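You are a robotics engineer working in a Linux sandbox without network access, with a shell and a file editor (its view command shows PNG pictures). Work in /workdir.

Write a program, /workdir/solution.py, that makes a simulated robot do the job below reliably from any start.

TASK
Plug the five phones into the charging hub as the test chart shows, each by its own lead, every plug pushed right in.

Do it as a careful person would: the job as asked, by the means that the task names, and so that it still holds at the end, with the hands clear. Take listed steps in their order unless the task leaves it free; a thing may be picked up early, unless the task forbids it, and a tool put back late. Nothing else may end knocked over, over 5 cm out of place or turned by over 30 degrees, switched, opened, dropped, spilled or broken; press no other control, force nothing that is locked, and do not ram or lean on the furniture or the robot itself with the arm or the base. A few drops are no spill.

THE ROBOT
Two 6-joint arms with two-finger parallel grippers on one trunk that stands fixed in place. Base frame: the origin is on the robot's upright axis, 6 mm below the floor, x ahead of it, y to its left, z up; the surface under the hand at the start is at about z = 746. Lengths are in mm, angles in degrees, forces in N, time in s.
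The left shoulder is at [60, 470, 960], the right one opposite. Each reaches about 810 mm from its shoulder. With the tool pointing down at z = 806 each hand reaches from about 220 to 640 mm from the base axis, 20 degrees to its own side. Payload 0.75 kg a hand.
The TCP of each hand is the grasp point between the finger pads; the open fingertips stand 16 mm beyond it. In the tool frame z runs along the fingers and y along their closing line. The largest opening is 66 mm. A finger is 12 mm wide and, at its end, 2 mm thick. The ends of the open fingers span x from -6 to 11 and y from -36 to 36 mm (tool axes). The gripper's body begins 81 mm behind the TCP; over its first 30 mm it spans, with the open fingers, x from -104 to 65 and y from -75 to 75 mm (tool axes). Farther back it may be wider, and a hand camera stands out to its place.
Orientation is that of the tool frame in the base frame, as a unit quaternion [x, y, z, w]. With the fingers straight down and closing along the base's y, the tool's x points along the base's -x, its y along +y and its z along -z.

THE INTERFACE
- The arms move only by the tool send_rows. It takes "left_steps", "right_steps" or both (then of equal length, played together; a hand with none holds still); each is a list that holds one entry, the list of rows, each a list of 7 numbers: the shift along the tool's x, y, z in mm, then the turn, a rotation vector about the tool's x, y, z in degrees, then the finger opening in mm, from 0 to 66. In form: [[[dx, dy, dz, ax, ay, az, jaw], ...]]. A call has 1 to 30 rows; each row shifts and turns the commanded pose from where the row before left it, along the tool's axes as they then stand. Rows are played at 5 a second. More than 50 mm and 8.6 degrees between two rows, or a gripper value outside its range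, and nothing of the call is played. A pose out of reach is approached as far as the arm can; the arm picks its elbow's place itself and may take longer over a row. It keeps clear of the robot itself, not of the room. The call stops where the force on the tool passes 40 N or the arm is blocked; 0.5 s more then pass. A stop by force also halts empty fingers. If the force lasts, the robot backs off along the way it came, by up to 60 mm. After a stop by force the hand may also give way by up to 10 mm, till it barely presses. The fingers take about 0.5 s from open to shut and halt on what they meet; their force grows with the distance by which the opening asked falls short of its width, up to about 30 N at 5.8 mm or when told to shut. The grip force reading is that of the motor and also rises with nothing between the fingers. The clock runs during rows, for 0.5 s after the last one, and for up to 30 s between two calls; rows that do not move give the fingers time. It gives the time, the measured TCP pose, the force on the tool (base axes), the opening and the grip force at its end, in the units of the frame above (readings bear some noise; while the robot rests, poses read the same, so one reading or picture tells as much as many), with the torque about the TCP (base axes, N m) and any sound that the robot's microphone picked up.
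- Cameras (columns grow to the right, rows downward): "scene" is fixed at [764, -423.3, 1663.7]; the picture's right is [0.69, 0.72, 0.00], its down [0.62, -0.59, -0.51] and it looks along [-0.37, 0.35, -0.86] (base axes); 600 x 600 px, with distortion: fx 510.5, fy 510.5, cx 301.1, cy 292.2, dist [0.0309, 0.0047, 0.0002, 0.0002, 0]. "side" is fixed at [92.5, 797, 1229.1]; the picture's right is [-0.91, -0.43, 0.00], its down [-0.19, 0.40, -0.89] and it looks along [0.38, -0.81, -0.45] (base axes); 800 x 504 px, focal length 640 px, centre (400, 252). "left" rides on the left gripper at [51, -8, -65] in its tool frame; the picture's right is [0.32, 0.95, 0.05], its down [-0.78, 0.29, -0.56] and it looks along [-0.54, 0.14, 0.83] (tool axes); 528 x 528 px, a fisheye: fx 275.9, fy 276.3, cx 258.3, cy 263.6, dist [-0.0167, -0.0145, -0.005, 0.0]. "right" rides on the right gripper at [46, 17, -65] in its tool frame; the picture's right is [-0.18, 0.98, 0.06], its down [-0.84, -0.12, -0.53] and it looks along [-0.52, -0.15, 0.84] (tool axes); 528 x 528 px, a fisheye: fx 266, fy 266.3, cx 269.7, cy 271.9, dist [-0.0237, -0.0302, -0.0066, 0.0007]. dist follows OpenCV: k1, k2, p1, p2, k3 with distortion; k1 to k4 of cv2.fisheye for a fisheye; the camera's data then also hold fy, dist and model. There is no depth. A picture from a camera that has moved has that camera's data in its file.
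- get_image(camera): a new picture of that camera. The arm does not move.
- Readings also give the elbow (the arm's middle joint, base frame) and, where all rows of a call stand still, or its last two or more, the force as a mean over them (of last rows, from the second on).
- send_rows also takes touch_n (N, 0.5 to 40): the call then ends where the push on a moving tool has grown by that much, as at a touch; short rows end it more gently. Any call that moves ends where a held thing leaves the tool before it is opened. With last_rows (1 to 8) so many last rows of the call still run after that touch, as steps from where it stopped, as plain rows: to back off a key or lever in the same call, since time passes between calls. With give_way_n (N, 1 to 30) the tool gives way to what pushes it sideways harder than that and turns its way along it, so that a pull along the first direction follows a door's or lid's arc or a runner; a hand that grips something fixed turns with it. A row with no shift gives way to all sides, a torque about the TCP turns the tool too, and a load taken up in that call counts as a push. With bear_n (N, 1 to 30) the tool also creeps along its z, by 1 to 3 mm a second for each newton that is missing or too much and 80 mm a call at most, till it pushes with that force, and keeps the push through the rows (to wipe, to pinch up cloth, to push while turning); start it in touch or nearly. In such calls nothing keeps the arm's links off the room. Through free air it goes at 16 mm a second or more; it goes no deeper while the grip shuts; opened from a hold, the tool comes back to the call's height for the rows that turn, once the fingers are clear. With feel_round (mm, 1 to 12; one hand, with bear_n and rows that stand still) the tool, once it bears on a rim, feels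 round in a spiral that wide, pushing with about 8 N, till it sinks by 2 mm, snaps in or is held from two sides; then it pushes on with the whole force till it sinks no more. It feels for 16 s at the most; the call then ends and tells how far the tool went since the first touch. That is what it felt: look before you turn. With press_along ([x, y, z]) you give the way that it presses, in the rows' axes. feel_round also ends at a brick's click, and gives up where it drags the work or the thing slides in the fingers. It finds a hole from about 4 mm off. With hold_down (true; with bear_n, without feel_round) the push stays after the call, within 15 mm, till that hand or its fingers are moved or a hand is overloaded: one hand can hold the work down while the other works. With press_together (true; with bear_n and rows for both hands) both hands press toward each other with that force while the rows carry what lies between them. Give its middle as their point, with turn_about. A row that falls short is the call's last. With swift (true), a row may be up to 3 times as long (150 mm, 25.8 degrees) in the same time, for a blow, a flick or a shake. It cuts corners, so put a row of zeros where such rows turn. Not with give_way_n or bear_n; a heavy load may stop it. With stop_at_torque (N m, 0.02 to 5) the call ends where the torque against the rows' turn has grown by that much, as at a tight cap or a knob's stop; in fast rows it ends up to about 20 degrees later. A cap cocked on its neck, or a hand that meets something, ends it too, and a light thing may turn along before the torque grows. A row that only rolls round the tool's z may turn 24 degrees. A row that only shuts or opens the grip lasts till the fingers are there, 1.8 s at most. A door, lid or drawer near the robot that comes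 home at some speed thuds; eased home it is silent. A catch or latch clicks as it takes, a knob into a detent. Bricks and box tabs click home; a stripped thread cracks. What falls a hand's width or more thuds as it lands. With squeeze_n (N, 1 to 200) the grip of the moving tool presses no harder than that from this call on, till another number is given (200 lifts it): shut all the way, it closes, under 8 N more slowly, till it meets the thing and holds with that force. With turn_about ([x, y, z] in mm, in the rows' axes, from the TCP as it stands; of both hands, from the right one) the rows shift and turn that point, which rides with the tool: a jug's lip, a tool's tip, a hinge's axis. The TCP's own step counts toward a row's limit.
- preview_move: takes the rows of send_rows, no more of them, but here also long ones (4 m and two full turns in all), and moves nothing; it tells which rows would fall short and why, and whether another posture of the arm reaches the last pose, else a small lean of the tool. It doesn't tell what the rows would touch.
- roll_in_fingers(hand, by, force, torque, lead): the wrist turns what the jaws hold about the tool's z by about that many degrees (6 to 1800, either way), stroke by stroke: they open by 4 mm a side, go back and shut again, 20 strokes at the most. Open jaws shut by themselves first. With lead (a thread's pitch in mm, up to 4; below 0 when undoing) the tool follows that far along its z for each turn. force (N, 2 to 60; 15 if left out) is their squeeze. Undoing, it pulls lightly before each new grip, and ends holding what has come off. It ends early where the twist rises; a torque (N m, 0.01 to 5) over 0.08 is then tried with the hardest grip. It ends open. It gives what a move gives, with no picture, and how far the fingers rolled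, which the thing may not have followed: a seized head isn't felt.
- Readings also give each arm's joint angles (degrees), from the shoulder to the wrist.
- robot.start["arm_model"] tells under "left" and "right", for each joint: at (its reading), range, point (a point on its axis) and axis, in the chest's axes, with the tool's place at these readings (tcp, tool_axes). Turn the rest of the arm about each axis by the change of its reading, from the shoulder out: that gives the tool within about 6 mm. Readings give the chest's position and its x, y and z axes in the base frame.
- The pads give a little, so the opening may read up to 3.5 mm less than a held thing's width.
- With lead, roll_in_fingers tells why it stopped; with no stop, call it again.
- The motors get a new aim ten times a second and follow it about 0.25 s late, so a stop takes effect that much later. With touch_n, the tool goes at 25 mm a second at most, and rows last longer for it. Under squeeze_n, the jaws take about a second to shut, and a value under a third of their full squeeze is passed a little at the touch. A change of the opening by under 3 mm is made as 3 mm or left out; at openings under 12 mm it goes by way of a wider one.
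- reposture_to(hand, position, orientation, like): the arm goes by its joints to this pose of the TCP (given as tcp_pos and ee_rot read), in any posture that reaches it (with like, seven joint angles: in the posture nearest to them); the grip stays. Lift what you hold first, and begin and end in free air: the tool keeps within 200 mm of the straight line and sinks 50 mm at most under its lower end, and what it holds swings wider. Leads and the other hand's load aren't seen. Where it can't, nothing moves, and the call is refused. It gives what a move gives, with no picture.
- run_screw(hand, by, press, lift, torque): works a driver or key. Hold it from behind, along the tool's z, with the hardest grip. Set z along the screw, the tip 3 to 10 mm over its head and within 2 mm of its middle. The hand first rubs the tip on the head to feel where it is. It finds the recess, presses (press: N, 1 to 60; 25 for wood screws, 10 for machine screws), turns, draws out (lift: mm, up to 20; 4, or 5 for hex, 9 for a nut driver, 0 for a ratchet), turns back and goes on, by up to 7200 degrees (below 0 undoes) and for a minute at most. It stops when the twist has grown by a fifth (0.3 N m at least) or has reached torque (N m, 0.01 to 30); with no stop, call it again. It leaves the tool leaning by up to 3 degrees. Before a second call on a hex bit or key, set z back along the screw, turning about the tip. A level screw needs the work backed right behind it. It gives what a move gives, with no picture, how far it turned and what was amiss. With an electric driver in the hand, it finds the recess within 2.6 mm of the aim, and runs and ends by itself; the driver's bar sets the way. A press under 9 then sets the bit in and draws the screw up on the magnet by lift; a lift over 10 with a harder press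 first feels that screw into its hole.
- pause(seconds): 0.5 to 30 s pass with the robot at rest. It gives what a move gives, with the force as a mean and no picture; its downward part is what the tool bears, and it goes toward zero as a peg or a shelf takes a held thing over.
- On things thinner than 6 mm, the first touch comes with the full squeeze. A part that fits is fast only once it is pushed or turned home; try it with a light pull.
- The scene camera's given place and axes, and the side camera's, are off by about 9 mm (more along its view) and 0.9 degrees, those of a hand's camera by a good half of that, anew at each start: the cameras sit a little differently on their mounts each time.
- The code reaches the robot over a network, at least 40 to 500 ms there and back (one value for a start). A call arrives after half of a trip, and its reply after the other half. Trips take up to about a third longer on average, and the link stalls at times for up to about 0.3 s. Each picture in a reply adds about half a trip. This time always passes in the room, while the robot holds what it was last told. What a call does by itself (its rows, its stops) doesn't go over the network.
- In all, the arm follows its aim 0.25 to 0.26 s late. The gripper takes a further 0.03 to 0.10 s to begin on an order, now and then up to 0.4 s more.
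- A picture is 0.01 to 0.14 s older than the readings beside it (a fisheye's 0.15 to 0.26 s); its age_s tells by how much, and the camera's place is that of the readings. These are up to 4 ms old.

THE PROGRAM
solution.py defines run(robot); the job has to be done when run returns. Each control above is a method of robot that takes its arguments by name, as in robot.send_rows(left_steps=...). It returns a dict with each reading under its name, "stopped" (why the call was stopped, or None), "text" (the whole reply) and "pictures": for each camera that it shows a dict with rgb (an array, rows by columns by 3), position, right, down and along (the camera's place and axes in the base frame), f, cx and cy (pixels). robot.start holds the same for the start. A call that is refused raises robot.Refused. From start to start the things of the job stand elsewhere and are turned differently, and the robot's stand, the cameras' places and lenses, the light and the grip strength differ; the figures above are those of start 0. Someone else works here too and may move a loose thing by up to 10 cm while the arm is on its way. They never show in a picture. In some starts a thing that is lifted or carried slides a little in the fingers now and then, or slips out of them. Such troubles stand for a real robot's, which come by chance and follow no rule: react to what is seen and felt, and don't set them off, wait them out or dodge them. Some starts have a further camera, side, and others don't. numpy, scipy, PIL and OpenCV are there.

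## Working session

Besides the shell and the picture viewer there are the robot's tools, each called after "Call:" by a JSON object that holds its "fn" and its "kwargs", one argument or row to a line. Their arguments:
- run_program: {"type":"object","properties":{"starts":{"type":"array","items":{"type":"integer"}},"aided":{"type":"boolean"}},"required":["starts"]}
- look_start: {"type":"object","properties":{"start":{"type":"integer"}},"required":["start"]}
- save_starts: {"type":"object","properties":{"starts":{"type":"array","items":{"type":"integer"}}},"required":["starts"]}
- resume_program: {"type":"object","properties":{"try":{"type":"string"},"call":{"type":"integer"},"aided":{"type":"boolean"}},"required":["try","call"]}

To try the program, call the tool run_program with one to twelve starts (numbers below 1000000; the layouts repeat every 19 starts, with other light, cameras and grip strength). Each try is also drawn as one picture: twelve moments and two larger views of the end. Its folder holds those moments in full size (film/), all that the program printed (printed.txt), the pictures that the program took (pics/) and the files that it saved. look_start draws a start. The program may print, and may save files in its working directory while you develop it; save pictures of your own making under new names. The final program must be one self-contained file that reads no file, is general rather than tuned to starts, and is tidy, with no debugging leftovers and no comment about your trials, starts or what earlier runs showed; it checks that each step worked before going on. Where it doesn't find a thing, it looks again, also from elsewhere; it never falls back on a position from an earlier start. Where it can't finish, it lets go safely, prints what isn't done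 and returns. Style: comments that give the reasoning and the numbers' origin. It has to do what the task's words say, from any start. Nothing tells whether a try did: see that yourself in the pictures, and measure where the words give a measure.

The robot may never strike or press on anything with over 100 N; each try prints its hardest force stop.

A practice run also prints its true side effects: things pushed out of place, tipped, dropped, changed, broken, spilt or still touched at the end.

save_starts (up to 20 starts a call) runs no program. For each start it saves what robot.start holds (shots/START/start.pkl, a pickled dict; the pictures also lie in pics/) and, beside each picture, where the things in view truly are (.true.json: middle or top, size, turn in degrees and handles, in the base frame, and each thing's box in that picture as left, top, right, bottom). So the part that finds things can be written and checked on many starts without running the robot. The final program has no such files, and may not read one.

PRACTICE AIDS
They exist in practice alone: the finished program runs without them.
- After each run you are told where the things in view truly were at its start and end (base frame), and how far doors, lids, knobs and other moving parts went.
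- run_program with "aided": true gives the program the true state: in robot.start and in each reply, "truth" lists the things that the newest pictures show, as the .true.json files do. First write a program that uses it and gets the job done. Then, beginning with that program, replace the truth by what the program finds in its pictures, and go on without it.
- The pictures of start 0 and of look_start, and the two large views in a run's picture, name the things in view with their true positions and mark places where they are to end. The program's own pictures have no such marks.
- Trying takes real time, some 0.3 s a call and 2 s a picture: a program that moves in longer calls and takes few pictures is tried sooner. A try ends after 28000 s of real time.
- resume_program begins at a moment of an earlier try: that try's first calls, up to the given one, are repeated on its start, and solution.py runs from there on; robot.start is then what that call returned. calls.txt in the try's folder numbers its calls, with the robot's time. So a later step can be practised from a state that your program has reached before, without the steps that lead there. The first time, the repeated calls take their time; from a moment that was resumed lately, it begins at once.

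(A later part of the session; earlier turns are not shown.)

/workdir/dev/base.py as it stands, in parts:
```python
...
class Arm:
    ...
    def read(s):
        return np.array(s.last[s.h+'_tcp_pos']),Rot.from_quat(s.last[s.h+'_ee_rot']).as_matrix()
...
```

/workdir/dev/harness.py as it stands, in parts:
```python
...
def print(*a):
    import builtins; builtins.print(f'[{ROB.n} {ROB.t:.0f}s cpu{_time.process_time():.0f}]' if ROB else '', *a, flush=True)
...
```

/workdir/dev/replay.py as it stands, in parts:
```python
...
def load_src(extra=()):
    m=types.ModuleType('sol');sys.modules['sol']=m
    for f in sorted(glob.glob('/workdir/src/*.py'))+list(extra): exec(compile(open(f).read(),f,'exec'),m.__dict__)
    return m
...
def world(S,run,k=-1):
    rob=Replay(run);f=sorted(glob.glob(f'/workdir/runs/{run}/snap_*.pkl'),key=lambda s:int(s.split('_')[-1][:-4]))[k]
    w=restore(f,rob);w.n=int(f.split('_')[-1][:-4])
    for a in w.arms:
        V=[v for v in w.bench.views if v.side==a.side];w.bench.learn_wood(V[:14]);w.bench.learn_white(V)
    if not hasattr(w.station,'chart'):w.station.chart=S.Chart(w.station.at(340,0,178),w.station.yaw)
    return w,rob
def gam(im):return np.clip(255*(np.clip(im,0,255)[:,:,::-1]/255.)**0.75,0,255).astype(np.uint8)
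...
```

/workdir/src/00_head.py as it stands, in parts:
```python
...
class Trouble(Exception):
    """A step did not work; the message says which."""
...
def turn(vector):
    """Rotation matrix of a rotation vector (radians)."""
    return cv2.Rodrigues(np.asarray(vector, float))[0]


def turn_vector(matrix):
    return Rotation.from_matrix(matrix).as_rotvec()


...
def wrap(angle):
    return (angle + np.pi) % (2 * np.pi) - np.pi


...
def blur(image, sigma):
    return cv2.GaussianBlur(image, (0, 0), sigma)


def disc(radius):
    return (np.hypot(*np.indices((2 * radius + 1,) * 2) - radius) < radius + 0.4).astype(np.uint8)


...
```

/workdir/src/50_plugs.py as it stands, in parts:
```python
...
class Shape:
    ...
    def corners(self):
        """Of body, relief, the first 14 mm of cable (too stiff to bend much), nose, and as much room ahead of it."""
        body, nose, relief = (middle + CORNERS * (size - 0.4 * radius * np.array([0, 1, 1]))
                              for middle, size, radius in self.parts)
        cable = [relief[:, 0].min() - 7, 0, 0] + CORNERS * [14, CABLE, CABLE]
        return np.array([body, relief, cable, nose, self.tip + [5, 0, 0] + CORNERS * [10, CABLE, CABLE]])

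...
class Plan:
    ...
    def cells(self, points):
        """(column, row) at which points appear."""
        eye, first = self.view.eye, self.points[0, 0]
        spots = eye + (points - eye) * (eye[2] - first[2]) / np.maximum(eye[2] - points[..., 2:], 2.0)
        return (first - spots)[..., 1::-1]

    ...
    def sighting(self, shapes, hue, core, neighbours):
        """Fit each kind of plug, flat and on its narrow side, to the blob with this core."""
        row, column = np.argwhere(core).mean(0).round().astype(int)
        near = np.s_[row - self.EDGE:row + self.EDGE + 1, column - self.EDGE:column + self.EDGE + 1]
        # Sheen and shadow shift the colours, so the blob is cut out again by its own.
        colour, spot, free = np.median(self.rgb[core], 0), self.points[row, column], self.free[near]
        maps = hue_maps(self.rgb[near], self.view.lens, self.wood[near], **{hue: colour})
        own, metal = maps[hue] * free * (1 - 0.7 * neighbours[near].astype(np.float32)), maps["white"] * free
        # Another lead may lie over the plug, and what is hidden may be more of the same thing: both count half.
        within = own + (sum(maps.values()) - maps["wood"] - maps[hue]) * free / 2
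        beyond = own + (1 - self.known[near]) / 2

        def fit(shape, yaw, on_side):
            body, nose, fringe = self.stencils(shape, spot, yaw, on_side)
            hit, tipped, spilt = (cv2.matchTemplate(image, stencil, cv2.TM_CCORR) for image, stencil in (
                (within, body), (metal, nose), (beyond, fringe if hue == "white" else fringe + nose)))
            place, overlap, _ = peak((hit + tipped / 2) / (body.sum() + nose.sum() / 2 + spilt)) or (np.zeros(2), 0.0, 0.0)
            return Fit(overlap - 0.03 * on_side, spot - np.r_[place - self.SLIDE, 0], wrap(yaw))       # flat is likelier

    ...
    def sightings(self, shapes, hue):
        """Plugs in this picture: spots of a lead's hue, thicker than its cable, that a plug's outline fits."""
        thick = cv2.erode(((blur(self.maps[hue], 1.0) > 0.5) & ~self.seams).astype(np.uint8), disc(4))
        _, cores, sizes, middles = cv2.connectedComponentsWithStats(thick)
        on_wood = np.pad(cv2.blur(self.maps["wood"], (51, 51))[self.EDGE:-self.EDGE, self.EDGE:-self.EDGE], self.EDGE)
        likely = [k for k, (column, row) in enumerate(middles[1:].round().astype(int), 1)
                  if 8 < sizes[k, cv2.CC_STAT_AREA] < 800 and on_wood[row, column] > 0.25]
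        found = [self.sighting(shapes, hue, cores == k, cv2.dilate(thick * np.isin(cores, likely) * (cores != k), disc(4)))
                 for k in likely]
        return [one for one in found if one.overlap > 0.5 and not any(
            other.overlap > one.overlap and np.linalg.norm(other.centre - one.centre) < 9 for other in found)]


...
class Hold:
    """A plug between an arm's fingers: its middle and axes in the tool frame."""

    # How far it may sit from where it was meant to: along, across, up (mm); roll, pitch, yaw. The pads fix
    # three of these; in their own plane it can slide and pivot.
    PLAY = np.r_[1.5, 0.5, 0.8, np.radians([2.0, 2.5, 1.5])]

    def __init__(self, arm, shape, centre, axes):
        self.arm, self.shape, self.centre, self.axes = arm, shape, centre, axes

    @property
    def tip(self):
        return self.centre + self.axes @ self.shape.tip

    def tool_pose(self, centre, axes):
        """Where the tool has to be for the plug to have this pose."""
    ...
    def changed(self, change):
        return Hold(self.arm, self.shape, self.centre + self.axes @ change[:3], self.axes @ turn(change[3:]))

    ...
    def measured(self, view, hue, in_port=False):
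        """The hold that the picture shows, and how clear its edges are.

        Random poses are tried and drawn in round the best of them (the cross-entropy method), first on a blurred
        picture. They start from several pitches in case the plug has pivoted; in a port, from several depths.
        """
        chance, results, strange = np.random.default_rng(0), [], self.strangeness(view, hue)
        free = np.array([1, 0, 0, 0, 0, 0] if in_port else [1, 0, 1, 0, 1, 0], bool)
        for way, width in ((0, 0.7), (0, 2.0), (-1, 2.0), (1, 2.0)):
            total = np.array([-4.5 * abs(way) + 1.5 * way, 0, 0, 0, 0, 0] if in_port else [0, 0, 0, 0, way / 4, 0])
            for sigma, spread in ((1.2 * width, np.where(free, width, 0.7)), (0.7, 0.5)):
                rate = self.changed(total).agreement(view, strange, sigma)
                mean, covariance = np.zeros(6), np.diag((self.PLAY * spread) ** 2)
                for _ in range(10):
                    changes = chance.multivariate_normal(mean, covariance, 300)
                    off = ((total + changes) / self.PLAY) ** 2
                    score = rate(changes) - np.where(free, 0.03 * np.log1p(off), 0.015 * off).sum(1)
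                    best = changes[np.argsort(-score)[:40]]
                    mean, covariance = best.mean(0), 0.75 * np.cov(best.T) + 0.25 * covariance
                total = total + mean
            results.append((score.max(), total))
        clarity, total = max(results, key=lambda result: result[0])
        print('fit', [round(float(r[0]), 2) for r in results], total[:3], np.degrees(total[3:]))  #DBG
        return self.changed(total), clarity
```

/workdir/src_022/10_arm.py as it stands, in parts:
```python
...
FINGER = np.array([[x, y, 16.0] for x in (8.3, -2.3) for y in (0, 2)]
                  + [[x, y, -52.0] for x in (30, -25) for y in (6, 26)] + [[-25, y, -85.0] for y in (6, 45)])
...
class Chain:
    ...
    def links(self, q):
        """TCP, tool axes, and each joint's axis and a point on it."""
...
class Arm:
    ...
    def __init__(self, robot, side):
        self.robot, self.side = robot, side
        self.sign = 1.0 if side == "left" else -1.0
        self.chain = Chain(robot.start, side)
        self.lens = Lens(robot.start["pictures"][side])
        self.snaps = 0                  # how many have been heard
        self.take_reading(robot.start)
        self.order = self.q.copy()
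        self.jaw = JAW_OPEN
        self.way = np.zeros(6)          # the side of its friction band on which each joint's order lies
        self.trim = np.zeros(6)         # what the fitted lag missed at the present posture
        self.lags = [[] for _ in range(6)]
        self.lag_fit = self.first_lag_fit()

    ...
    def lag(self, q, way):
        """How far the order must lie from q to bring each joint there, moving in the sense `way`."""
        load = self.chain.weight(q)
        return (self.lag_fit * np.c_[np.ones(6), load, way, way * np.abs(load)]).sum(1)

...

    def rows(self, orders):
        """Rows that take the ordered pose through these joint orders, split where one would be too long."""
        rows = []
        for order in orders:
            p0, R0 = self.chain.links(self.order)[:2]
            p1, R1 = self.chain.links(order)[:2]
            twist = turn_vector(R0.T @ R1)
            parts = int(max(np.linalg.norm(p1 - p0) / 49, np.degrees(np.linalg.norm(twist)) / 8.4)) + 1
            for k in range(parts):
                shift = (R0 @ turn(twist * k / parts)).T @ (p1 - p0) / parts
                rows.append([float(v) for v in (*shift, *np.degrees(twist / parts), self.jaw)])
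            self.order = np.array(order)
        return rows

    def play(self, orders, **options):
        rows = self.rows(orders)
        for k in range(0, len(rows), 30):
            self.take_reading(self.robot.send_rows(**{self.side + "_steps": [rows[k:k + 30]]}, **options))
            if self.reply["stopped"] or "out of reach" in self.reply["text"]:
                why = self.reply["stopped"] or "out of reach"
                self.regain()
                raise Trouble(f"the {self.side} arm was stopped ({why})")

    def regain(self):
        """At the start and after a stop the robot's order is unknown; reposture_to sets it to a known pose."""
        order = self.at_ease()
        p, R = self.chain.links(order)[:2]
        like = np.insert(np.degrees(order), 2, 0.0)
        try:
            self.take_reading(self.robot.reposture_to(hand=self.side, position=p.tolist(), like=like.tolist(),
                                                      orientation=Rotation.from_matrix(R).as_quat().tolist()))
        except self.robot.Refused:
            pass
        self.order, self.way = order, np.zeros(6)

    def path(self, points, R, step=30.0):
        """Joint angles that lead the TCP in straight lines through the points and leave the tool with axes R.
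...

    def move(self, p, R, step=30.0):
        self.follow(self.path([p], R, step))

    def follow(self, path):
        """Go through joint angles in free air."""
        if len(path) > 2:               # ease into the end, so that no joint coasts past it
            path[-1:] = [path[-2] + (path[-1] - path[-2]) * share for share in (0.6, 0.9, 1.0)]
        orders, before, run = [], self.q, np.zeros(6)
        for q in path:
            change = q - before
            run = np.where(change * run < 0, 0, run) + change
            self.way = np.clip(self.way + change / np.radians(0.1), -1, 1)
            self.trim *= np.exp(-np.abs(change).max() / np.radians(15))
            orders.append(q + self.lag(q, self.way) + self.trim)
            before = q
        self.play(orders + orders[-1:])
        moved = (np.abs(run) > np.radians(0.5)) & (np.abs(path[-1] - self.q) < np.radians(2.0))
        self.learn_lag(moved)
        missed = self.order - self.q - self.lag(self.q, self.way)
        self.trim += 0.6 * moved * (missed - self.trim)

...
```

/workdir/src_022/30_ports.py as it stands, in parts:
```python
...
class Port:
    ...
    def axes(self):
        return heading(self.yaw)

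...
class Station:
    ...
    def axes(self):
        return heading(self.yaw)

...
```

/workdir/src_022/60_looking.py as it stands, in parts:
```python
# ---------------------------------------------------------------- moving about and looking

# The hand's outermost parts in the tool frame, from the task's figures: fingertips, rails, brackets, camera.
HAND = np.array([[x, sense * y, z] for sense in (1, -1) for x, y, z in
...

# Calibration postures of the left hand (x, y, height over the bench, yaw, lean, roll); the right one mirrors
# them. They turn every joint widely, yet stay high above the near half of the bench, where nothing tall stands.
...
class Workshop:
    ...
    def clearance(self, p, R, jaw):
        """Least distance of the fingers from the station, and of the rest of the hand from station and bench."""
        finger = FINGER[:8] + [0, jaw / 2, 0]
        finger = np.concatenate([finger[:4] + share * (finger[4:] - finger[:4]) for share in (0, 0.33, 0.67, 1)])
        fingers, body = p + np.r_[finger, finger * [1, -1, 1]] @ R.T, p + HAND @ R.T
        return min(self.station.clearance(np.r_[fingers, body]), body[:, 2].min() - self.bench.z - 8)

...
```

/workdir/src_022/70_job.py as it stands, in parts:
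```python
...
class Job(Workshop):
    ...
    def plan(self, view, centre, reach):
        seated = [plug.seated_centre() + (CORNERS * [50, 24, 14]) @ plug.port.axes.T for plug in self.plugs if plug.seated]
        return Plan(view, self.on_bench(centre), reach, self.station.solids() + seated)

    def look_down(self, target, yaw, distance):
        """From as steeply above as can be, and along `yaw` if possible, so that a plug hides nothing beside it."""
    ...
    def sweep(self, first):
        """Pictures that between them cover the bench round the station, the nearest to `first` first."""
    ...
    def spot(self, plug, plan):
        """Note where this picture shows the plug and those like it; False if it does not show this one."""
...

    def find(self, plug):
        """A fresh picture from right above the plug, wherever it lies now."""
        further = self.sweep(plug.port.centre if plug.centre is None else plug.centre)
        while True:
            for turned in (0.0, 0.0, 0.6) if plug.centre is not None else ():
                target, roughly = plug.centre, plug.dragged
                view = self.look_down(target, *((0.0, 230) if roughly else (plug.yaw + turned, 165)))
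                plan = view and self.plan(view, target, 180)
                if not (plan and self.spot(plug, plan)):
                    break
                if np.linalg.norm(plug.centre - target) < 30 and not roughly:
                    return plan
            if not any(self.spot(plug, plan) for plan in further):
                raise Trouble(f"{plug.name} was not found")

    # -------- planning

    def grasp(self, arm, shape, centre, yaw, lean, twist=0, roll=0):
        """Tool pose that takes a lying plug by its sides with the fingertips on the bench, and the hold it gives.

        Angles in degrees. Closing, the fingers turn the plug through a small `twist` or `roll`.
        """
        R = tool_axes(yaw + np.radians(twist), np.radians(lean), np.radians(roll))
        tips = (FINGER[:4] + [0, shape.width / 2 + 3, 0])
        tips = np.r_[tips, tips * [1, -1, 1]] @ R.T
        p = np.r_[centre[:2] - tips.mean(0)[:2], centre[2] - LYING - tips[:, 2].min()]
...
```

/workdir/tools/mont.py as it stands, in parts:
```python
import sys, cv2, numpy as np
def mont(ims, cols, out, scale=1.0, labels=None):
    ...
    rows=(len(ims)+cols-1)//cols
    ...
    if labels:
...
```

View /workdir/v/a.png

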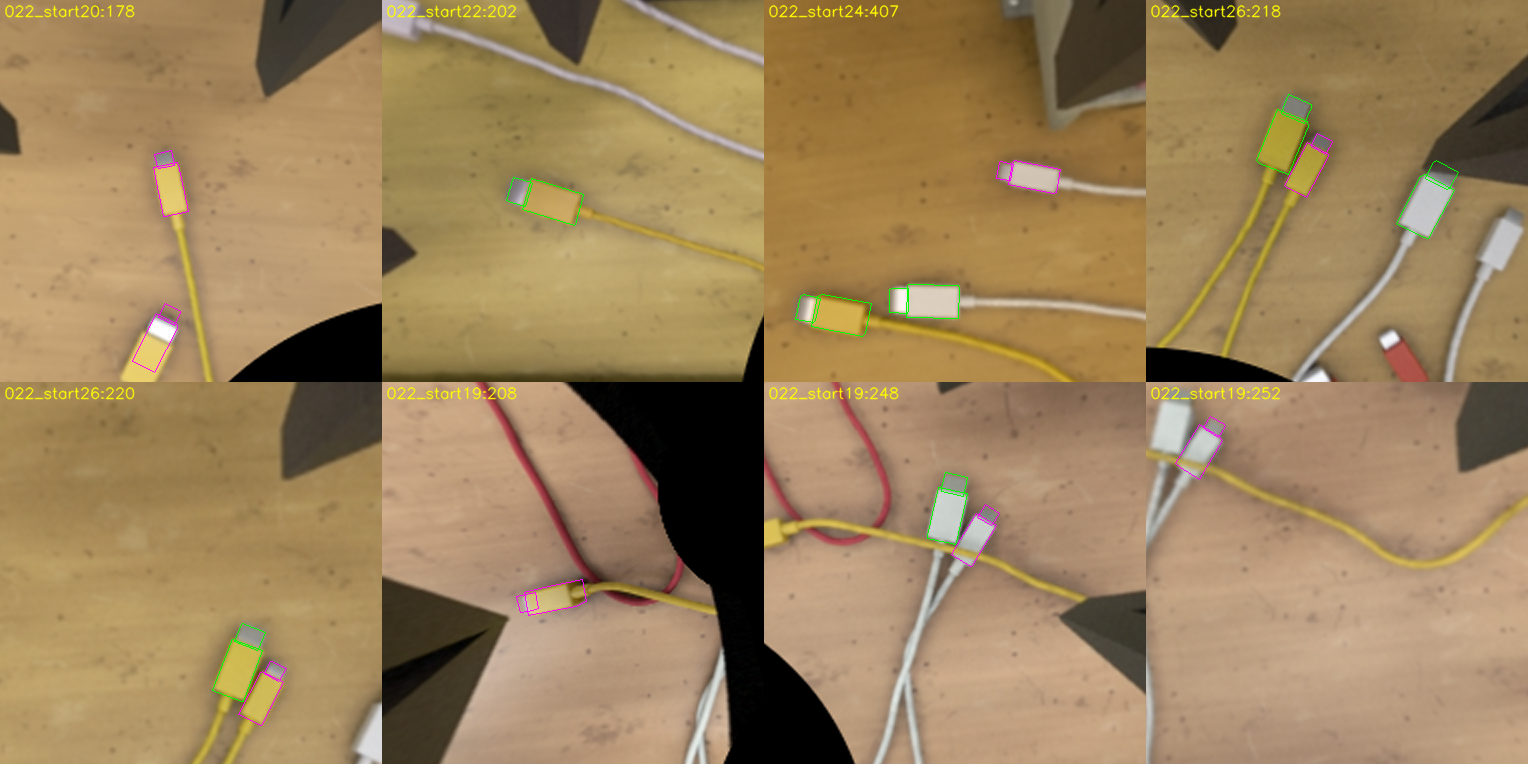

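```bash
cd /workdir && python3 - <<'EOF'
s=open('src/50_plugs.py').read()
s=s.replace('''        thick = cv2.erode(((blur(self.maps[hue], 1.0) > 0.5) & ~self.seams).astype(np.uint8), disc(4))
''','''        blobs = ((blur(self.maps[hue], 1.0) > 0.5) & ~self.seams).astype(np.uint8)
        thick = cv2.erode(blobs, disc(4))
        # A slim plug on its side is not quite twice as wide as its cable.
        thick |= cv2.erode(blobs, disc(2)) & (blur(self.maps[hue], 3.5) > 0.58) & ~cv2.dilate(thick, disc(14))
''')
s=s.replace('''        # Another lead may lie over the plug, and what is hidden may be more of the same thing: both count half.
        within = own + (sum(maps.values()) - maps["wood"] - maps[hue]) * free / 2
''','''        # Another cable may lie over the plug, and what is hidden may be more of the same thing: both count half.
        within = own + cv2.morphologyEx(sum(maps.values()) - maps["wood"] - maps[hue], cv2.MORPH_TOPHAT, disc(4)) * free / 2
''')
open('src/50_plugs.py','w').write(s)
EOF
cd dev; cat > t36.py <<'EOF'
# detection over the calibration views against the stock
from replay import *
import time
S=load_src();ims=[];lab=[]
for run in sys.argv[1:]:
    w,rob=world(S,run,0);R={p:[] for p in w.plugs};bad=[];t0=time.time()
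    for i,v in enumerate(w.bench.views[:28]):
        pl=w.plan(v,v.eye+200*v.axes[:,2],220)
        for hue in['red','blue','yellow','white']:
            ss=pl.sightings(w.shapes,hue);P=[p for p in w.plugs if p.hue==hue and p.centre is not None]
            for p in P:
                c=pl.cells(p.centre).astype(int)
                if c.min()<55 or c.max()>len(pl.free)-55 or pl.free[c[1]-20:c[1]+20,c[0]-20:c[0]+20].mean()<.95:continue
                m=[s for s in ss if np.linalg.norm(s.centre-p.centre)<8]
                R[p].append([m[0].fits[p.shape].overlap,m[0].fits[p.shape].overlap-m[0].fits[p.mate.shape].overlap,abs(S.wrap(m[0].fits[p.shape].yaw-p.yaw))>.3] if m else [np.nan]*3)
            for s in ss:
                if min(np.linalg.norm(s.centre-p.centre) for p in P)>=8:
                    bad.append((round(s.overlap,2),hue[0],i))
                    if s.overlap>.58:c=pl.cells(s.centre).astype(int);ims.append(cv2.resize(gam(pl.rgb[c[1]-40:c[1]+40,c[0]-40:c[0]+40]),(160,160)));lab.append(str(bad[-1]))
    A=np.concatenate([R[p] for p in R if R[p]])
    print(run,round((time.time()-t0)/28,2),len(A),'missed',{p.name[4:-5]:int(np.isnan(R[p])[:,0].sum()) for p in R if np.isnan(R[p]).any()},'fit',np.nanpercentile(A[:,0],[0,5,50]),'margin',np.nanpercentile(A[:,1],[0,5,50]),'flip',np.nansum(A[:,2]),'false',len(bad),sorted(bad)[::-1][:3])
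if ims:mont(ims[:30],10,'/workdir/v/a.png',1,lab[:30])
EOF
python3 t36.py 021_start{21,23} 022_start{19,20,22,24,25,26} 019_start10
```

```text
021_start21 1.01 69 missed {} fit [0.65 0.73 0.81] margin [-0.02  0.06  0.14] flip 0.0 false 21 [(0.58, 'y', 0), (0.57, 'y', 2), (0.56, 'y', 0)]
021_start23 1.14 54 missed {} fit [0.68 0.71 0.79] margin [-0.07  0.01  0.15] flip 0.0 false 12 [(0.59, 'w', 3), (0.57, 'y', 9), (0.57, 'w', 15)]
022_start19 1.05 66 missed {} fit [0.64 0.7  0.81] margin [-0.07  0.    0.1 ] flip 0.0 false 15 [(0.6, 'w', 10), (0.57, 'y', 0), (0.57, 'w', 3)]
022_start20 1.14 74 missed {} fit [0.71 0.74 0.83] margin [-0.01  0.02  0.14] flip 0.0 false 11 [(0.57, 'w', 15), (0.55, 'w', 14), (0.54, 'y', 5)]
022_start22 0.94 75 missed {} fit [0.52 0.68 0.78] margin [0.01 0.05 0.14] flip 1.0 false 14 [(0.59, 'w', 8), (0.58, 'w', 21), (0.56, 'y', 5)]
022_start24 1.13 72 missed {} fit [0.63 0.67 0.81] margin [-0.01  0.02  0.1 ] flip 0.0 false 13 [(0.62, 'w', 14), (0.55, 'w', 7), (0.54, 'w', 26)]
022_start25 1.12 59 missed {} fit [0.64 0.72 0.81] margin [-0.03  0.03  0.15] flip 0.0 false 20 [(0.68, 'y', 7), (0.55, 'y', 6), (0.54, 'y', 6)]
022_start26 1.0 59 missed {} fit [0.57 0.65 0.83] margin [-0.05 -0.    0.13] flip 1.0 false 16 [(0.59, 'w', 15), (0.58, 'w', 19), (0.56, 'w', 11)]
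019_start10 1.02 69 missed {} fit [0.58 0.68 0.8 ] margin [-0.14 -0.06  0.13] flip 1.0 false 22 [(0.81, 'y', 3), (0.8, 'y', 8), (0.78, 'y', 9)]
```

View /workdir/v/a.png

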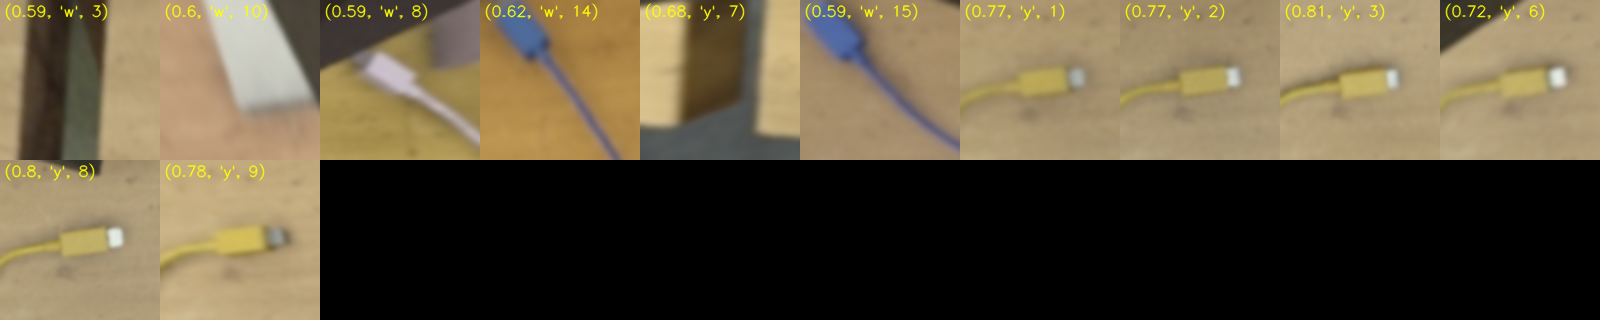

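```bash
cd /workdir && for r in runs/02[12]_*; do awk -v r=${r#runs/} '/ pick /{if(p)print p, res; p=r" "$1" gaps "$7" "$8; res="-"} /   shut/{sub(/.*shut/,"");res=$0} /stopped \(|cleanly/{sub(/.*again/,"");res=res $0} END{if(p)print p,res}' $r/out.txt; done > /tmp/picks.txt; wc -l < /tmp/picks.txt; grep -E "gaps (3\.[05]|... 3\.[05])|stopped|cleanly" /tmp/picks.txt | cut -c1-150
```

```text
109
021_start21 [264 gaps 6.0 3.0  [ 0.63 -0.71  0.5 ] 11.3 12.2
021_start21 [459 gaps 6.0 3.0  [2.38 0.72 1.18] 11.3 12.2
021_start23 [110 gaps 3.0 6.0  [0.73 0.82 0.57] 16.6 16.6
021_start23 [584 gaps 6.0 6.0 -: the right arm was stopped (stopped in row 5 (right hand): the force on the tool passed its limit at 41 N (the reading
022_start19 [511 gaps 3.0 6.0  [-3.26  1.15  1.11] 14.0 15.0
022_start19 [598 gaps 6.0 3.0  [-0.86 -1.87  0.53] 14.0 15.0
022_start19 [632 gaps 6.0 3.0  [ 0.45 -0.78  0.41] 11.2 11.8
022_start22 [107 gaps 3.0 6.0  [ 0.93 -0.19 -0.27] 10.6 11.5
022_start22 [187 gaps 6.0 3.0  [0.77 0.04 0.54] 15.2 16.2
022_start22 [295 gaps 6.0 6.0 -: the left arm was stopped (stopped in row 4 (left hand): the force on the tool passed its limit at 41 N (the readings 
022_start22 [306 gaps 6.0 6.0 -: the left arm was stopped (stopped in row 3 (left hand): the force on the tool passed its limit at 42 N (the readings 
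022_start22 [317 gaps 3.5 6.0  [1.42 0.04 0.46] 10.6 11.5
022_start22 [577 gaps 6.0 6.0 -: the left arm was stopped (stopped in row 4 (left hand): the force on the tool passed its limit at 43 N (the readings 
022_start24 [175 gaps 3.0 6.0  [0.84 2.05 0.11] 11.2 12.0
022_start24 [241 gaps 6.0 6.0 -: the left arm was stopped (stopped in row 5 (left hand): the force on the tool passed its limit at 42 N (the readings 
022_start24 [251 gaps 6.0 6.0 -: the left arm was stopped (stopped in row 6 (left hand): the force on the tool passed its limit at 42 N (the readings 
022_start24 [533 gaps 3.0 6.0  [-0.86 -1.12  0.05] 14.4 15.6
022_start25 [248 gaps 6.0 3.5  [-0.24 -1.44  0.35] 14.8 15.9
022_start26 [207 gaps 3.0 6.0 -: the left arm was stopped (stopped in row 1 (left hand): the force on the tool passed its limit at 40 N (the readings 
022_start26 [491 gaps 6.0 3.0  [ 7.82 -0.94  3.03] 15.4 16.4
```

```bash
cd /workdir && sed -n '/^class Station/,$p' src/30_ports.py | sed -n '1,200p' | grep -n "" | sed -n '55,135p' | cut -d: -f2-; ls dev/exp_*; tail -12 dev/exp_r.py 2>/dev/null
```

```text
            known = [k for k in range(5) if row[k].sightings]
            if len(known) >= 2:
                step, first = np.polyfit(known, [row[k].centre for k in known], 1)
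                for k, port in enumerate(row):
                    port.yaw, port.scale = np.arctan2(step[0], -step[1]), np.linalg.norm(step) / PITCH[port.kind]
                    if k not in known:
                        port.centre = first + k * step
        self.yaw = self.hub[2].yaw
        self.origin[:2] = self.hub[2].centre[:2]

    def boxes(self):
        """Opposite corners of the hub and of the rack, from the spacing and height of their ports."""
        hub, phones = (self.local(np.array([port.centre for port in row])) for row in (self.hub, self.phones))
        (_, y, z), pitch = hub[2], (hub[0, 1] - hub[4, 1]) / 4
        yield np.array([[0, y - 2.5 * pitch, 0], [0.95 * pitch, y + 2.5 * pitch, 1.58 * z]])
        (x, y, z), pitch = phones[2], (phones[0, 1] - phones[4, 1]) / 4
        yield np.array([[x - 4, y - 2.56 * pitch, 0], [x + 1.85 * pitch, y + 2.56 * pitch, z + 8]])

    def solids(self):
        return [self.origin + ((low + high) / 2 + CORNERS * (high - low)) @ self.axes.T for low, high in self.boxes()]

    def clearance(self, points):
        """Least distance of the points from hub, rack and chart."""
        local = self.local(points)
        return min(self.chart.clearance(points),
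                   *(np.maximum(low - local, local - high).max(1).min() for low, high in self.boxes()))


dev/exp_g1.py
dev/exp_g2.py
dev/exp_g3.py
dev/exp_map.py
dev/exp_push.py
dev/exp_s.py
dev/exp_survey.py
dev/exp_w.py
```

```bash
cd /workdir && cat dev/pushes.py; grep -E "=====|lined|push|missed|ROBOT| pick " runs/022_start25/out.txt | sed -n '1,32p' | cut -c1-130
```

```text
import re,glob,sys
for d in sorted(glob.glob(f'/workdir/runs/{sys.argv[1]}*')):
    L=open(d+'/out.txt').read().split('\n');cur=[];name='';bad=False
    for l in L:
        if '=====' in l and 'the' in l:name=l.split('the ')[1][:-5];bad=False
        m=re.search(r'pick (\w)',l)
        if m:side=m[1]
        m=re.search(r'^\[(\d+).* fit \[(.*?)\]',l)
        if m:fit=f'{m[1]} c{max(eval(m[2])):.1f}'
        m=re.search(r'lined \[(.*?)\]',l)
        if m:lined=[round(float(x),1) for x in m[1].split()[1:]]
        m=re.search(r'push (-?\d+) \[(.*?)\]',l)
        if 'heard: snap' in l:cur.append('*')
        if m and int(m[1])>=0:t=[round(float(x),1) for x in m[2].split()];cur.append(t)
        elif cur and 'snap' not in l.replace('snapshot',''):
            bad|='*' not in cur
            T=[c for c in cur if c!='*']
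            if bad or len(sys.argv)>2:print(d.split('start')[1],name,side,fit,lined,' '.join(c if c=='*' else str(c[0]) for c in cur),'@6',T[min(2,len(T)-1)][1:],'end',T[-1][1:])
            cur=[]
[101 174s cpu45] ===== the slim blue plug
[106 217s cpu47] pick right gaps 6.0 6.0 hue [1. 1.] z [-0.5   0.   -0.87] q [   3.   61.   47.   26.   90. -128.]
[123 250s cpu48] pick right gaps 6.0 6.0 hue [1. 1.] z [ 0.33  0.   -0.95] q [ 15.  33.  98. -20.  38.  55.]
[132 270s cpu48]    lined [-1.8   0.95  0.43]
[134 274s cpu48]    lined [-2.62  0.36  0.05]
[135 275s cpu48]    push 0 [-0.37  1.63  0.03] [-5.27 -3.31  1.3 ] 11.1
[136 276s cpu48]    push 3 [ 0.09  1.82 -0.04] [-7.77 -1.99  2.3 ] 11.1
[137 278s cpu48]    push 6 [ 0.71  1.56 -0.14] [-11.64  -3.89   1.9 ] 11.1
[138 281s cpu48]    push 9 [ 2.87  0.32 -0.04] [-13.41  -3.02   1.6 ] 11.1
[139 283s cpu48]    ROBOT: ['heard: snap']
[139 283s cpu48]    push 12 [ 6.36  0.15 -0.24] [-13.09  -1.99   4.4 ] 11.1
[140 285s cpu48]    push 15 [ 6.45  0.28 -0.26] [-22.72  -3.23   3.5 ] 11.1
[143 289s cpu49] ===== the wide blue plug
[151 306s cpu50] pick right gaps 6.0 6.0 hue [1. 1.] z [-0.5   0.   -0.87] q [   5.   43.   83.   31.   71. -130.]
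[169 339s cpu51] pick right gaps 6.0 6.0 hue [1. 1.] z [ 0.22 -0.   -0.97] q [ 21.  32. 100. -16.  52. 100.]
[178 358s cpu52]    lined [-2.24 -0.06  0.37]
[179 360s cpu52]    push 0 [ 0.79 -0.14 -1.15] [-3.34 -3.56  2.5 ] 14.8
[180 361s cpu52]    push 3 [ 2.43 -0.18 -0.89] [-4.36 -3.34 -0.6 ] 14.8
[181 362s cpu52]    push 6 [ 3.92  0.14 -1.05] [-7.8 -2.9  0.5] 14.8
[182 365s cpu52]    push 9 [ 5.42  0.37 -1.02] [-11.42  -2.87   5.  ] 14.8
[183 368s cpu52]    ROBOT: ['heard: snap']
[183 368s cpu52]    push 12 [ 9.73  0.05 -0.99] [-13.65  -2.54  -0.6 ] 14.8
[184 369s cpu52]    push 15 [ 9.9   0.22 -1.07] [-17.86  -3.86   2.1 ] 14.8
[187 374s cpu52] ===== the slim yellow plug
[192 388s cpu53] pick left gaps 6.0 6.0 hue [1. 1.] z [ 0.71  0.   -0.71] q [  7.  65.  46.  42.  39. -58.]
[210 430s cpu55] pick right gaps 6.0 6.0 hue [1. 1.] z [ 0.22 -0.   -0.97] q [ 61.  61.  41.  -9.  87. 127.]
[219 449s cpu56]    lined [-1.98  0.58  0.29]
[220 450s cpu56]    push 0 [-0.19  2.3  -0.35] [-6.29 -5.69  1.7 ] 11.1
[221 451s cpu56]    push 3 [-0.11  2.42 -0.5 ] [-8.63 -1.26  1.3 ] 11.1
[222 453s cpu56]    push 6 [-0.02  2.58 -0.39] [-9.11 -1.49  1.5 ] 11.1
[223 455s cpu56]    push 9 [ 0.08  2.77 -0.55] [-14.78  -3.53   0.6 ] 11.1
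[224 458s cpu56]    push 12 [ 0.17  2.86 -0.72] [-18.93  -4.24   2.2 ] 11.1
```

```bash
cd /workdir/dev && cat > holes.py <<'EOF'
# where the holes truly were (in the estimated frame), and where first contacts were relative to them
import re,glob,sys,numpy as np
np.set_printoptions(precision=2,suppress=True,linewidth=200)
A=[]
for d in sorted(sum((glob.glob(f'/workdir/runs/{a}*') for a in sys.argv[1:]),[])):
    L=open(d+'/out.txt').read().split('\n');cur=[];tries=[]
    for l in L:
        if '=====' in l and 'the' in l:kind=l.split('the ')[1][:4]
        m=re.search(r'pick (\w)',l)
        if m:side=m[1];tries=[]
        m=re.search(r'lined \[(.*?)\]',l)
        if m:lined=[float(x) for x in m[1].split()]
        m=re.search(r'push (-?\d+) \[(.*?)\]',l)
        if 'heard: snap' in l:cur.append('*')
        if m and int(m[1])>=0:cur.append([float(x) for x in m[2].split()])
        elif cur and 'snap' not in l.replace('snapshot',''):
            T=np.array([c for c in cur if c!='*']);tries.append((lined,T[0],'*' in cur))
            if '*' in cur and len(T):
                hole=T[np.argmax(T[:,0]>2.5)];s=np.array([1,1 if side=='l' else -1,1])
                for k,(li,t0,ok) in enumerate(tries):A.append(np.r_[kind=='slim',ok,k,(hole*s)[1:],((li-hole)*s)[1:],((t0-hole)*s)[1:],((t0-li)*s)[1:],t0[0]])
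            cur=[]
A=np.array(A)
for k in(0,1):
    B=A[A[:,0]==k];ok=B[B[:,1]==1];first=B[B[:,2]==0]
    print(['wide','slim'][k],len(ok),'first-try',first[:,1].mean().round(2),'hole',ok[:,3:5].mean(0),ok[:,3:5].std(0),'drift',ok[:,9:11].mean(0),ok[:,9:11].std(0),'lined-hole sd',ok[:,5:7].std(0),abs(ok[:,5:7]).max(0))
    print(' misses lined-hole',B[B[:,1]==0][:,5:7].round(1).tolist());print(' misses contact-hole',B[B[:,1]==0][:,7:9].round(1).tolist())
    print(' hits contact-hole range',ok[:,7:9].min(0),ok[:,7:9].max(0))
EOF
python3 holes.py 022
```

```text
wide 27 first-try 0.93 hole [-0.12 -0.12] [0.51 0.54] drift [-0.55 -0.21] [0.58 0.74] lined-hole sd [0.66 0.76] [1.93 1.88]
 misses lined-hole [[0.7, -0.0], [-0.2, 0.3]]
 misses contact-hole [[-1.9, 0.8], [-1.4, 0.7]]
 hits contact-hole range [-1.37 -0.27] [0.28 0.42]
slim 28 first-try 0.68 hole [-0.28 -0.13] [0.65 0.61] drift [-0.93 -0.02] [0.6  0.46] lined-hole sd [0.73 0.5 ] [1.53 1.4 ]
 misses lined-hole [[-0.5, -0.3], [-1.3, 1.2], [0.1, -1.6], [0.1, -0.7], [1.4, -0.8], [-1.0, 2.4], [-0.5, 2.6], [-1.6, -0.2], [0.2, -0.8], [1.4, -0.1], [-0.3, -0.8], [-1.2, 0.3], [-0.8, -1.2], [-0.1, -0.3]]
 misses contact-hole [[-1.0, -0.6], [-2.3, 0.6], [-2.4, -1.1], [-2.4, -1.9], [-1.0, -2.0], [-1.6, 2.1], [-2.0, 2.7], [-2.4, -1.0], [-1.6, -1.5], [-0.2, 0.0], [-1.7, -0.5], [-1.7, 0.6], [-1.1, -0.8], [-0.8, -0.7]]
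 hits contact-hole range [-2.11 -0.5 ] [0.51 0.78]
```

```bash
cd /workdir/dev && cat >> holes.py <<'EOF'
if G:
    for k in sorted(G):print(k,np.round(G[k],1).tolist())
EOF
sed -i 's/^A=\[\]/A=[];G={}/; s/^\(\s*\)for k,(li,t0,ok) in enumerate(tries)/\1G.setdefault(d[-2:]+side+kind,[]).append((hole*s)[1:])\n&/' holes.py; python3 holes.py 022 | tail -n +9
```

```text
19lslim [[0.3, -0.0]]
19lwide [[-0.0, -0.7]]
19rslim [[-0.2, -0.4], [-0.3, -0.7], [-0.6, 0.4]]
19rwide [[-0.4, -0.4], [0.2, -0.3], [-0.7, 0.8], [-0.4, -0.7]]
20lslim [[-0.2, 0.5], [-1.0, 0.5]]
20lwide [[-0.5, 0.7], [-0.1, -0.6]]
20rslim [[-0.8, 0.0], [0.0, -0.2]]
20rwide [[-0.3, 0.2], [-0.4, 0.7]]
22lslim [[-1.0, 0.3], [-0.5, 0.0], [-0.9, 0.3]]
22lwide [[-0.4, -0.1], [-0.8, 0.6]]
22rslim [[-0.1, -0.0], [0.1, -0.5]]
22rwide [[0.2, -0.8], [0.4, -0.0]]
24lslim [[0.9, -2.3], [0.9, 0.6], [1.0, 0.1]]
24lwide [[0.8, -0.4], [1.2, 0.0]]
24rslim [[-0.8, -0.9], [-0.9, 0.0]]
24rwide [[-0.1, -0.5], [-0.3, 0.2]]
25lslim [[-1.1, -0.8], [-1.7, -0.4]]
25lwide [[-1.3, -0.1], [-0.6, 1.0]]
25rslim [[-0.3, -0.0], [-0.7, 1.1], [0.3, -0.6]]
25rwide [[-0.1, -1.0], [0.0, 0.3], [-0.4, -0.3]]
26lslim [[0.1, -0.1], [0.7, -0.0], [-0.3, 0.2]]
26lwide [[0.4, -0.1], [0.1, 0.3], [0.3, -0.6], [0.1, -0.8]]
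26rslim [[-0.4, -0.4], [-0.3, -0.3]]
26rwide [[0.0, -0.6]]
```

```bash
cd /workdir/dev && cat > holes2.py <<'EOF'
import re,glob,sys,numpy as np
np.set_printoptions(precision=2,suppress=True,linewidth=200)
A=[]
for d in sorted(sum((glob.glob(f'/workdir/runs/{a}*') for a in sys.argv[1:]),[])):
    L=open(d+'/out.txt').read().split('\n');cur=[]
    for l in L:
        if '=====' in l and 'the' in l:kind=l.split('the ')[1][:4]
        m=re.search(r'pick (\w).* z \[(.*?)\]',l)
        if m:side=m[1];F=[];lean=float(m[2].split()[0])
        m=re.search(r' fit \[.*?\] \[(.*?)\] \[(.*?)\]',l)
        if m:F.append([float(x) for x in (m[1]+' '+m[2]).split()])
        m=re.search(r'push (-?\d+) \[(.*?)\]',l)
        if 'heard: snap' in l:cur.append('*')
        if m and int(m[1])>=0:cur.append([float(x) for x in m[2].split()])
        elif cur and 'snap' not in l.replace('snapshot',''):
            T=np.array([c for c in cur if c!='*'])
            if '*' in cur and len(T) and len(F)==1:
                hole=T[np.argmax(T[:,0]>2.5)];f=np.array(F[0]);x=18.5 if kind=='slim' else 22
                A.append(np.r_[hole[1:],f[0],f[1]+x*f[5]/57.3,f[2]-x*f[4]/57.3,f[4],lean,kind=='slim'])
            cur=[]
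A=np.array(A);print(len(A),'hy hz dx dy dz pitch lean slim\n',A.mean(0),A.std(0));print(np.corrcoef(A.T)[:2])
X=np.c_[np.ones(len(A)),A[:,[2,4,5]]];c=np.linalg.lstsq(X,A[:,1],rcond=None)[0];print(c,(A[:,1]-X@c).std())
EOF
python3 holes2.py 022
```

```text
44 hy hz dx dy dz pitch lean slim
 [ 0.04 -0.13 -0.07  0.03  0.49  0.1   0.47  0.43] [0.55 0.49 1.12 0.37 0.67 2.01 0.09 0.5 ]
[[ 1.   -0.14  0.2   0.57 -0.35  0.16 -0.04  0.02]
 [-0.14  1.   -0.09  0.18  0.55 -0.47  0.11 -0.1 ]]
[-0.27 -0.05  0.3  -0.07] 0.3878244069014756
```

```bash
cd /workdir && python3 - <<'EOF'
def sub(f,a,b):
    s=open(f).read();assert s.count(a)==1,(f,a,s.count(a));open(f,'w').write(s.replace(a,b))
def between(f,a,b,new):
    s=open(f).read();i=s.index(a);j=s.index(b,i);open(f,'w').write(s[:i]+new+s[j:])
A='src/10_arm.py'
between(A,'    def rows(self','    def play(','''    def rows(self, orders):
        """Rows that take the ordered pose through these joint orders, split where one would be too long.

        The robot rounds each row. Rounding them here first keeps its ordered pose from drifting away from ours.
        """
        rows = []
        for self.order in orders:
            p, R = self.chain.links(self.order)[:2]
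            angle = np.degrees(np.linalg.norm(turn_vector(self.ordered_R.T @ R)))
            for parts in range(int(max(np.linalg.norm(p - self.ordered_p) / 49, angle / 8.4)) + 1, 0, -1):
                shift = np.round((p - self.ordered_p) @ self.ordered_R / parts, 1)
                twist = np.round(np.degrees(turn_vector(self.ordered_R.T @ R)) / parts, 2)
                self.ordered_p = self.ordered_p + self.ordered_R @ shift
                self.ordered_R = self.ordered_R @ turn(np.radians(twist))
                rows.append([*shift.tolist(), *twist.tolist(), self.jaw])
        return rows

''')
sub(A,'''        for self.order in orders:
            p, R = self.chain.links(self.order)[:2]
''','''        for order in orders:
            self.order = np.array(order)
            p, R = self.chain.links(order)[:2]
''')
sub(A,'''        self.order = self.q.copy()
''','''        self.order = self.q.copy()
        self.ordered_p, self.ordered_R = self.chain.links(self.order)[:2]
        self.asides = []                # how far left of where they were seen this hand has felt the ports to be
''')
sub(A,'''        self.order, self.way = order, np.zeros(6)
''','''        self.order, self.ordered_p, self.ordered_R, self.way = order, p, R, np.zeros(6)
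''')
sub(A,'''    def move(self, p, R, step=30.0):
        self.follow(self.path([p], R, step))

    def follow(self, path):
        """Go through joint angles in free air."""
''','''    def move(self, p, R, step=30.0, free=True):
        self.follow(self.path([p], R, step), free)

    def follow(self, path, free=True):
        """Go through joint angles. Only a move that ends in free air tells how the joints lag."""
''')
sub(A,'''        moved = (np.abs(run)''','''        moved = free & (np.abs(run)''')
L='src/60_looking.py'
between(L,'        finger = FINGER[:8]','        fingers, body =','''        finger = FINGER_SKIN + [0, jaw / 2, 0]
''')
between(L,"# The hand's outermost",'# Calibration postures','''def skin(corners, count):
    """Points all over a convex solid: `count` of them on the line between each two of its corners."""
    return np.unique(np.concatenate([np.linspace(a, b, count) for a, b in itertools.combinations(corners, 2)]), axis=0)


FINGER_SKIN = skin(FINGER[:8], 12)
# The rest of the hand in the tool frame, from the task's figures: brackets, rails and camera.
HAND = skin(np.array([[x, sense * y, z] for sense in (1, -1) for x, y, z in
                      [(-104, 25, -81), (65, 35, -81), (30, 75, -81), (-30, 75, -81), (55, 25, -62)]], float), 5)

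''')
sub(L,'moving about and looking\n\n','moving about and looking\n\n')
P='src/50_plugs.py'
sub(P,'''    PLAY = np.r_[1.5, 0.5, 0.8, np.radians([2.0, 2.5, 1.5])]
''','''    PLAY = np.r_[1.5, 0.5, 0.8, np.radians([2.0, 2.5, 1.5])]
    NOISE = np.array([0, 0.7, 0.35, 0.7, 0.35, 0.7])        # within that play, the share of a finding that is noise
''')
sub(P,'return self.changed(total), clarity','return self.changed(total - self.NOISE * np.clip(total, -self.PLAY, self.PLAY)), clarity')
J='src/70_job.py'
between(J,'    def find(self, plug):','    # -------- planning','''    def find(self, plug):
        """A fresh picture of the plug, wherever it lies now; from right above it, if it shows from there."""
        further, plan = self.sweep(plug.port.centre if plug.centre is None else plug.centre), None
        while True:
            # A cable that hides it from one place does not from another.
            misses = [(0.0, 0), (0.7, 20), (-0.7, -20)] * (plug.centre is not None)
            for _ in range(5):
                if not misses:
                    break
                target, roughly, (turned, lean) = plug.centre, plug.dragged, misses[0]
                view = self.look_down(target, *((turned, 230) if roughly else (plug.yaw + turned, 165)), lean)
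                nearer = view and self.plan(view, target, 180)
                if nearer and self.spot(plug, nearer):
                    plan = nearer
                    if np.linalg.norm(plug.centre - target) < 30 and not roughly:
                        break
                else:
                    misses.pop(0)
            if plan:
                return plan
            plan = next((plan for plan in further if self.spot(plug, plan)), None)
            if not plan:
                raise Trouble(f"{plug.name} was not found")

''')
EOF
sed -n 1,14p src/60_looking.py
```

```text
# ---------------------------------------------------------------- moving about and looking

def skin(corners, count):
    """Points all over a convex solid: `count` of them on the line between each two of its corners."""
    return np.unique(np.concatenate([np.linspace(a, b, count) for a, b in itertools.combinations(corners, 2)]), axis=0)


FINGER_SKIN = skin(FINGER[:8], 12)
# The rest of the hand in the tool frame, from the task's figures: brackets, rails and camera.
HAND = skin(np.array([[x, sense * y, z] for sense in (1, -1) for x, y, z in
                      [(-104, 25, -81), (65, 35, -81), (30, 75, -81), (-30, 75, -81), (55, 25, -62)]], float), 5)

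# Calibration postures of the left hand (x, y, height over the bench, yaw, lean, roll); the right one mirrors
# them. They turn every joint widely, yet stay high above the near half of the bench, where nothing tall stands.
```

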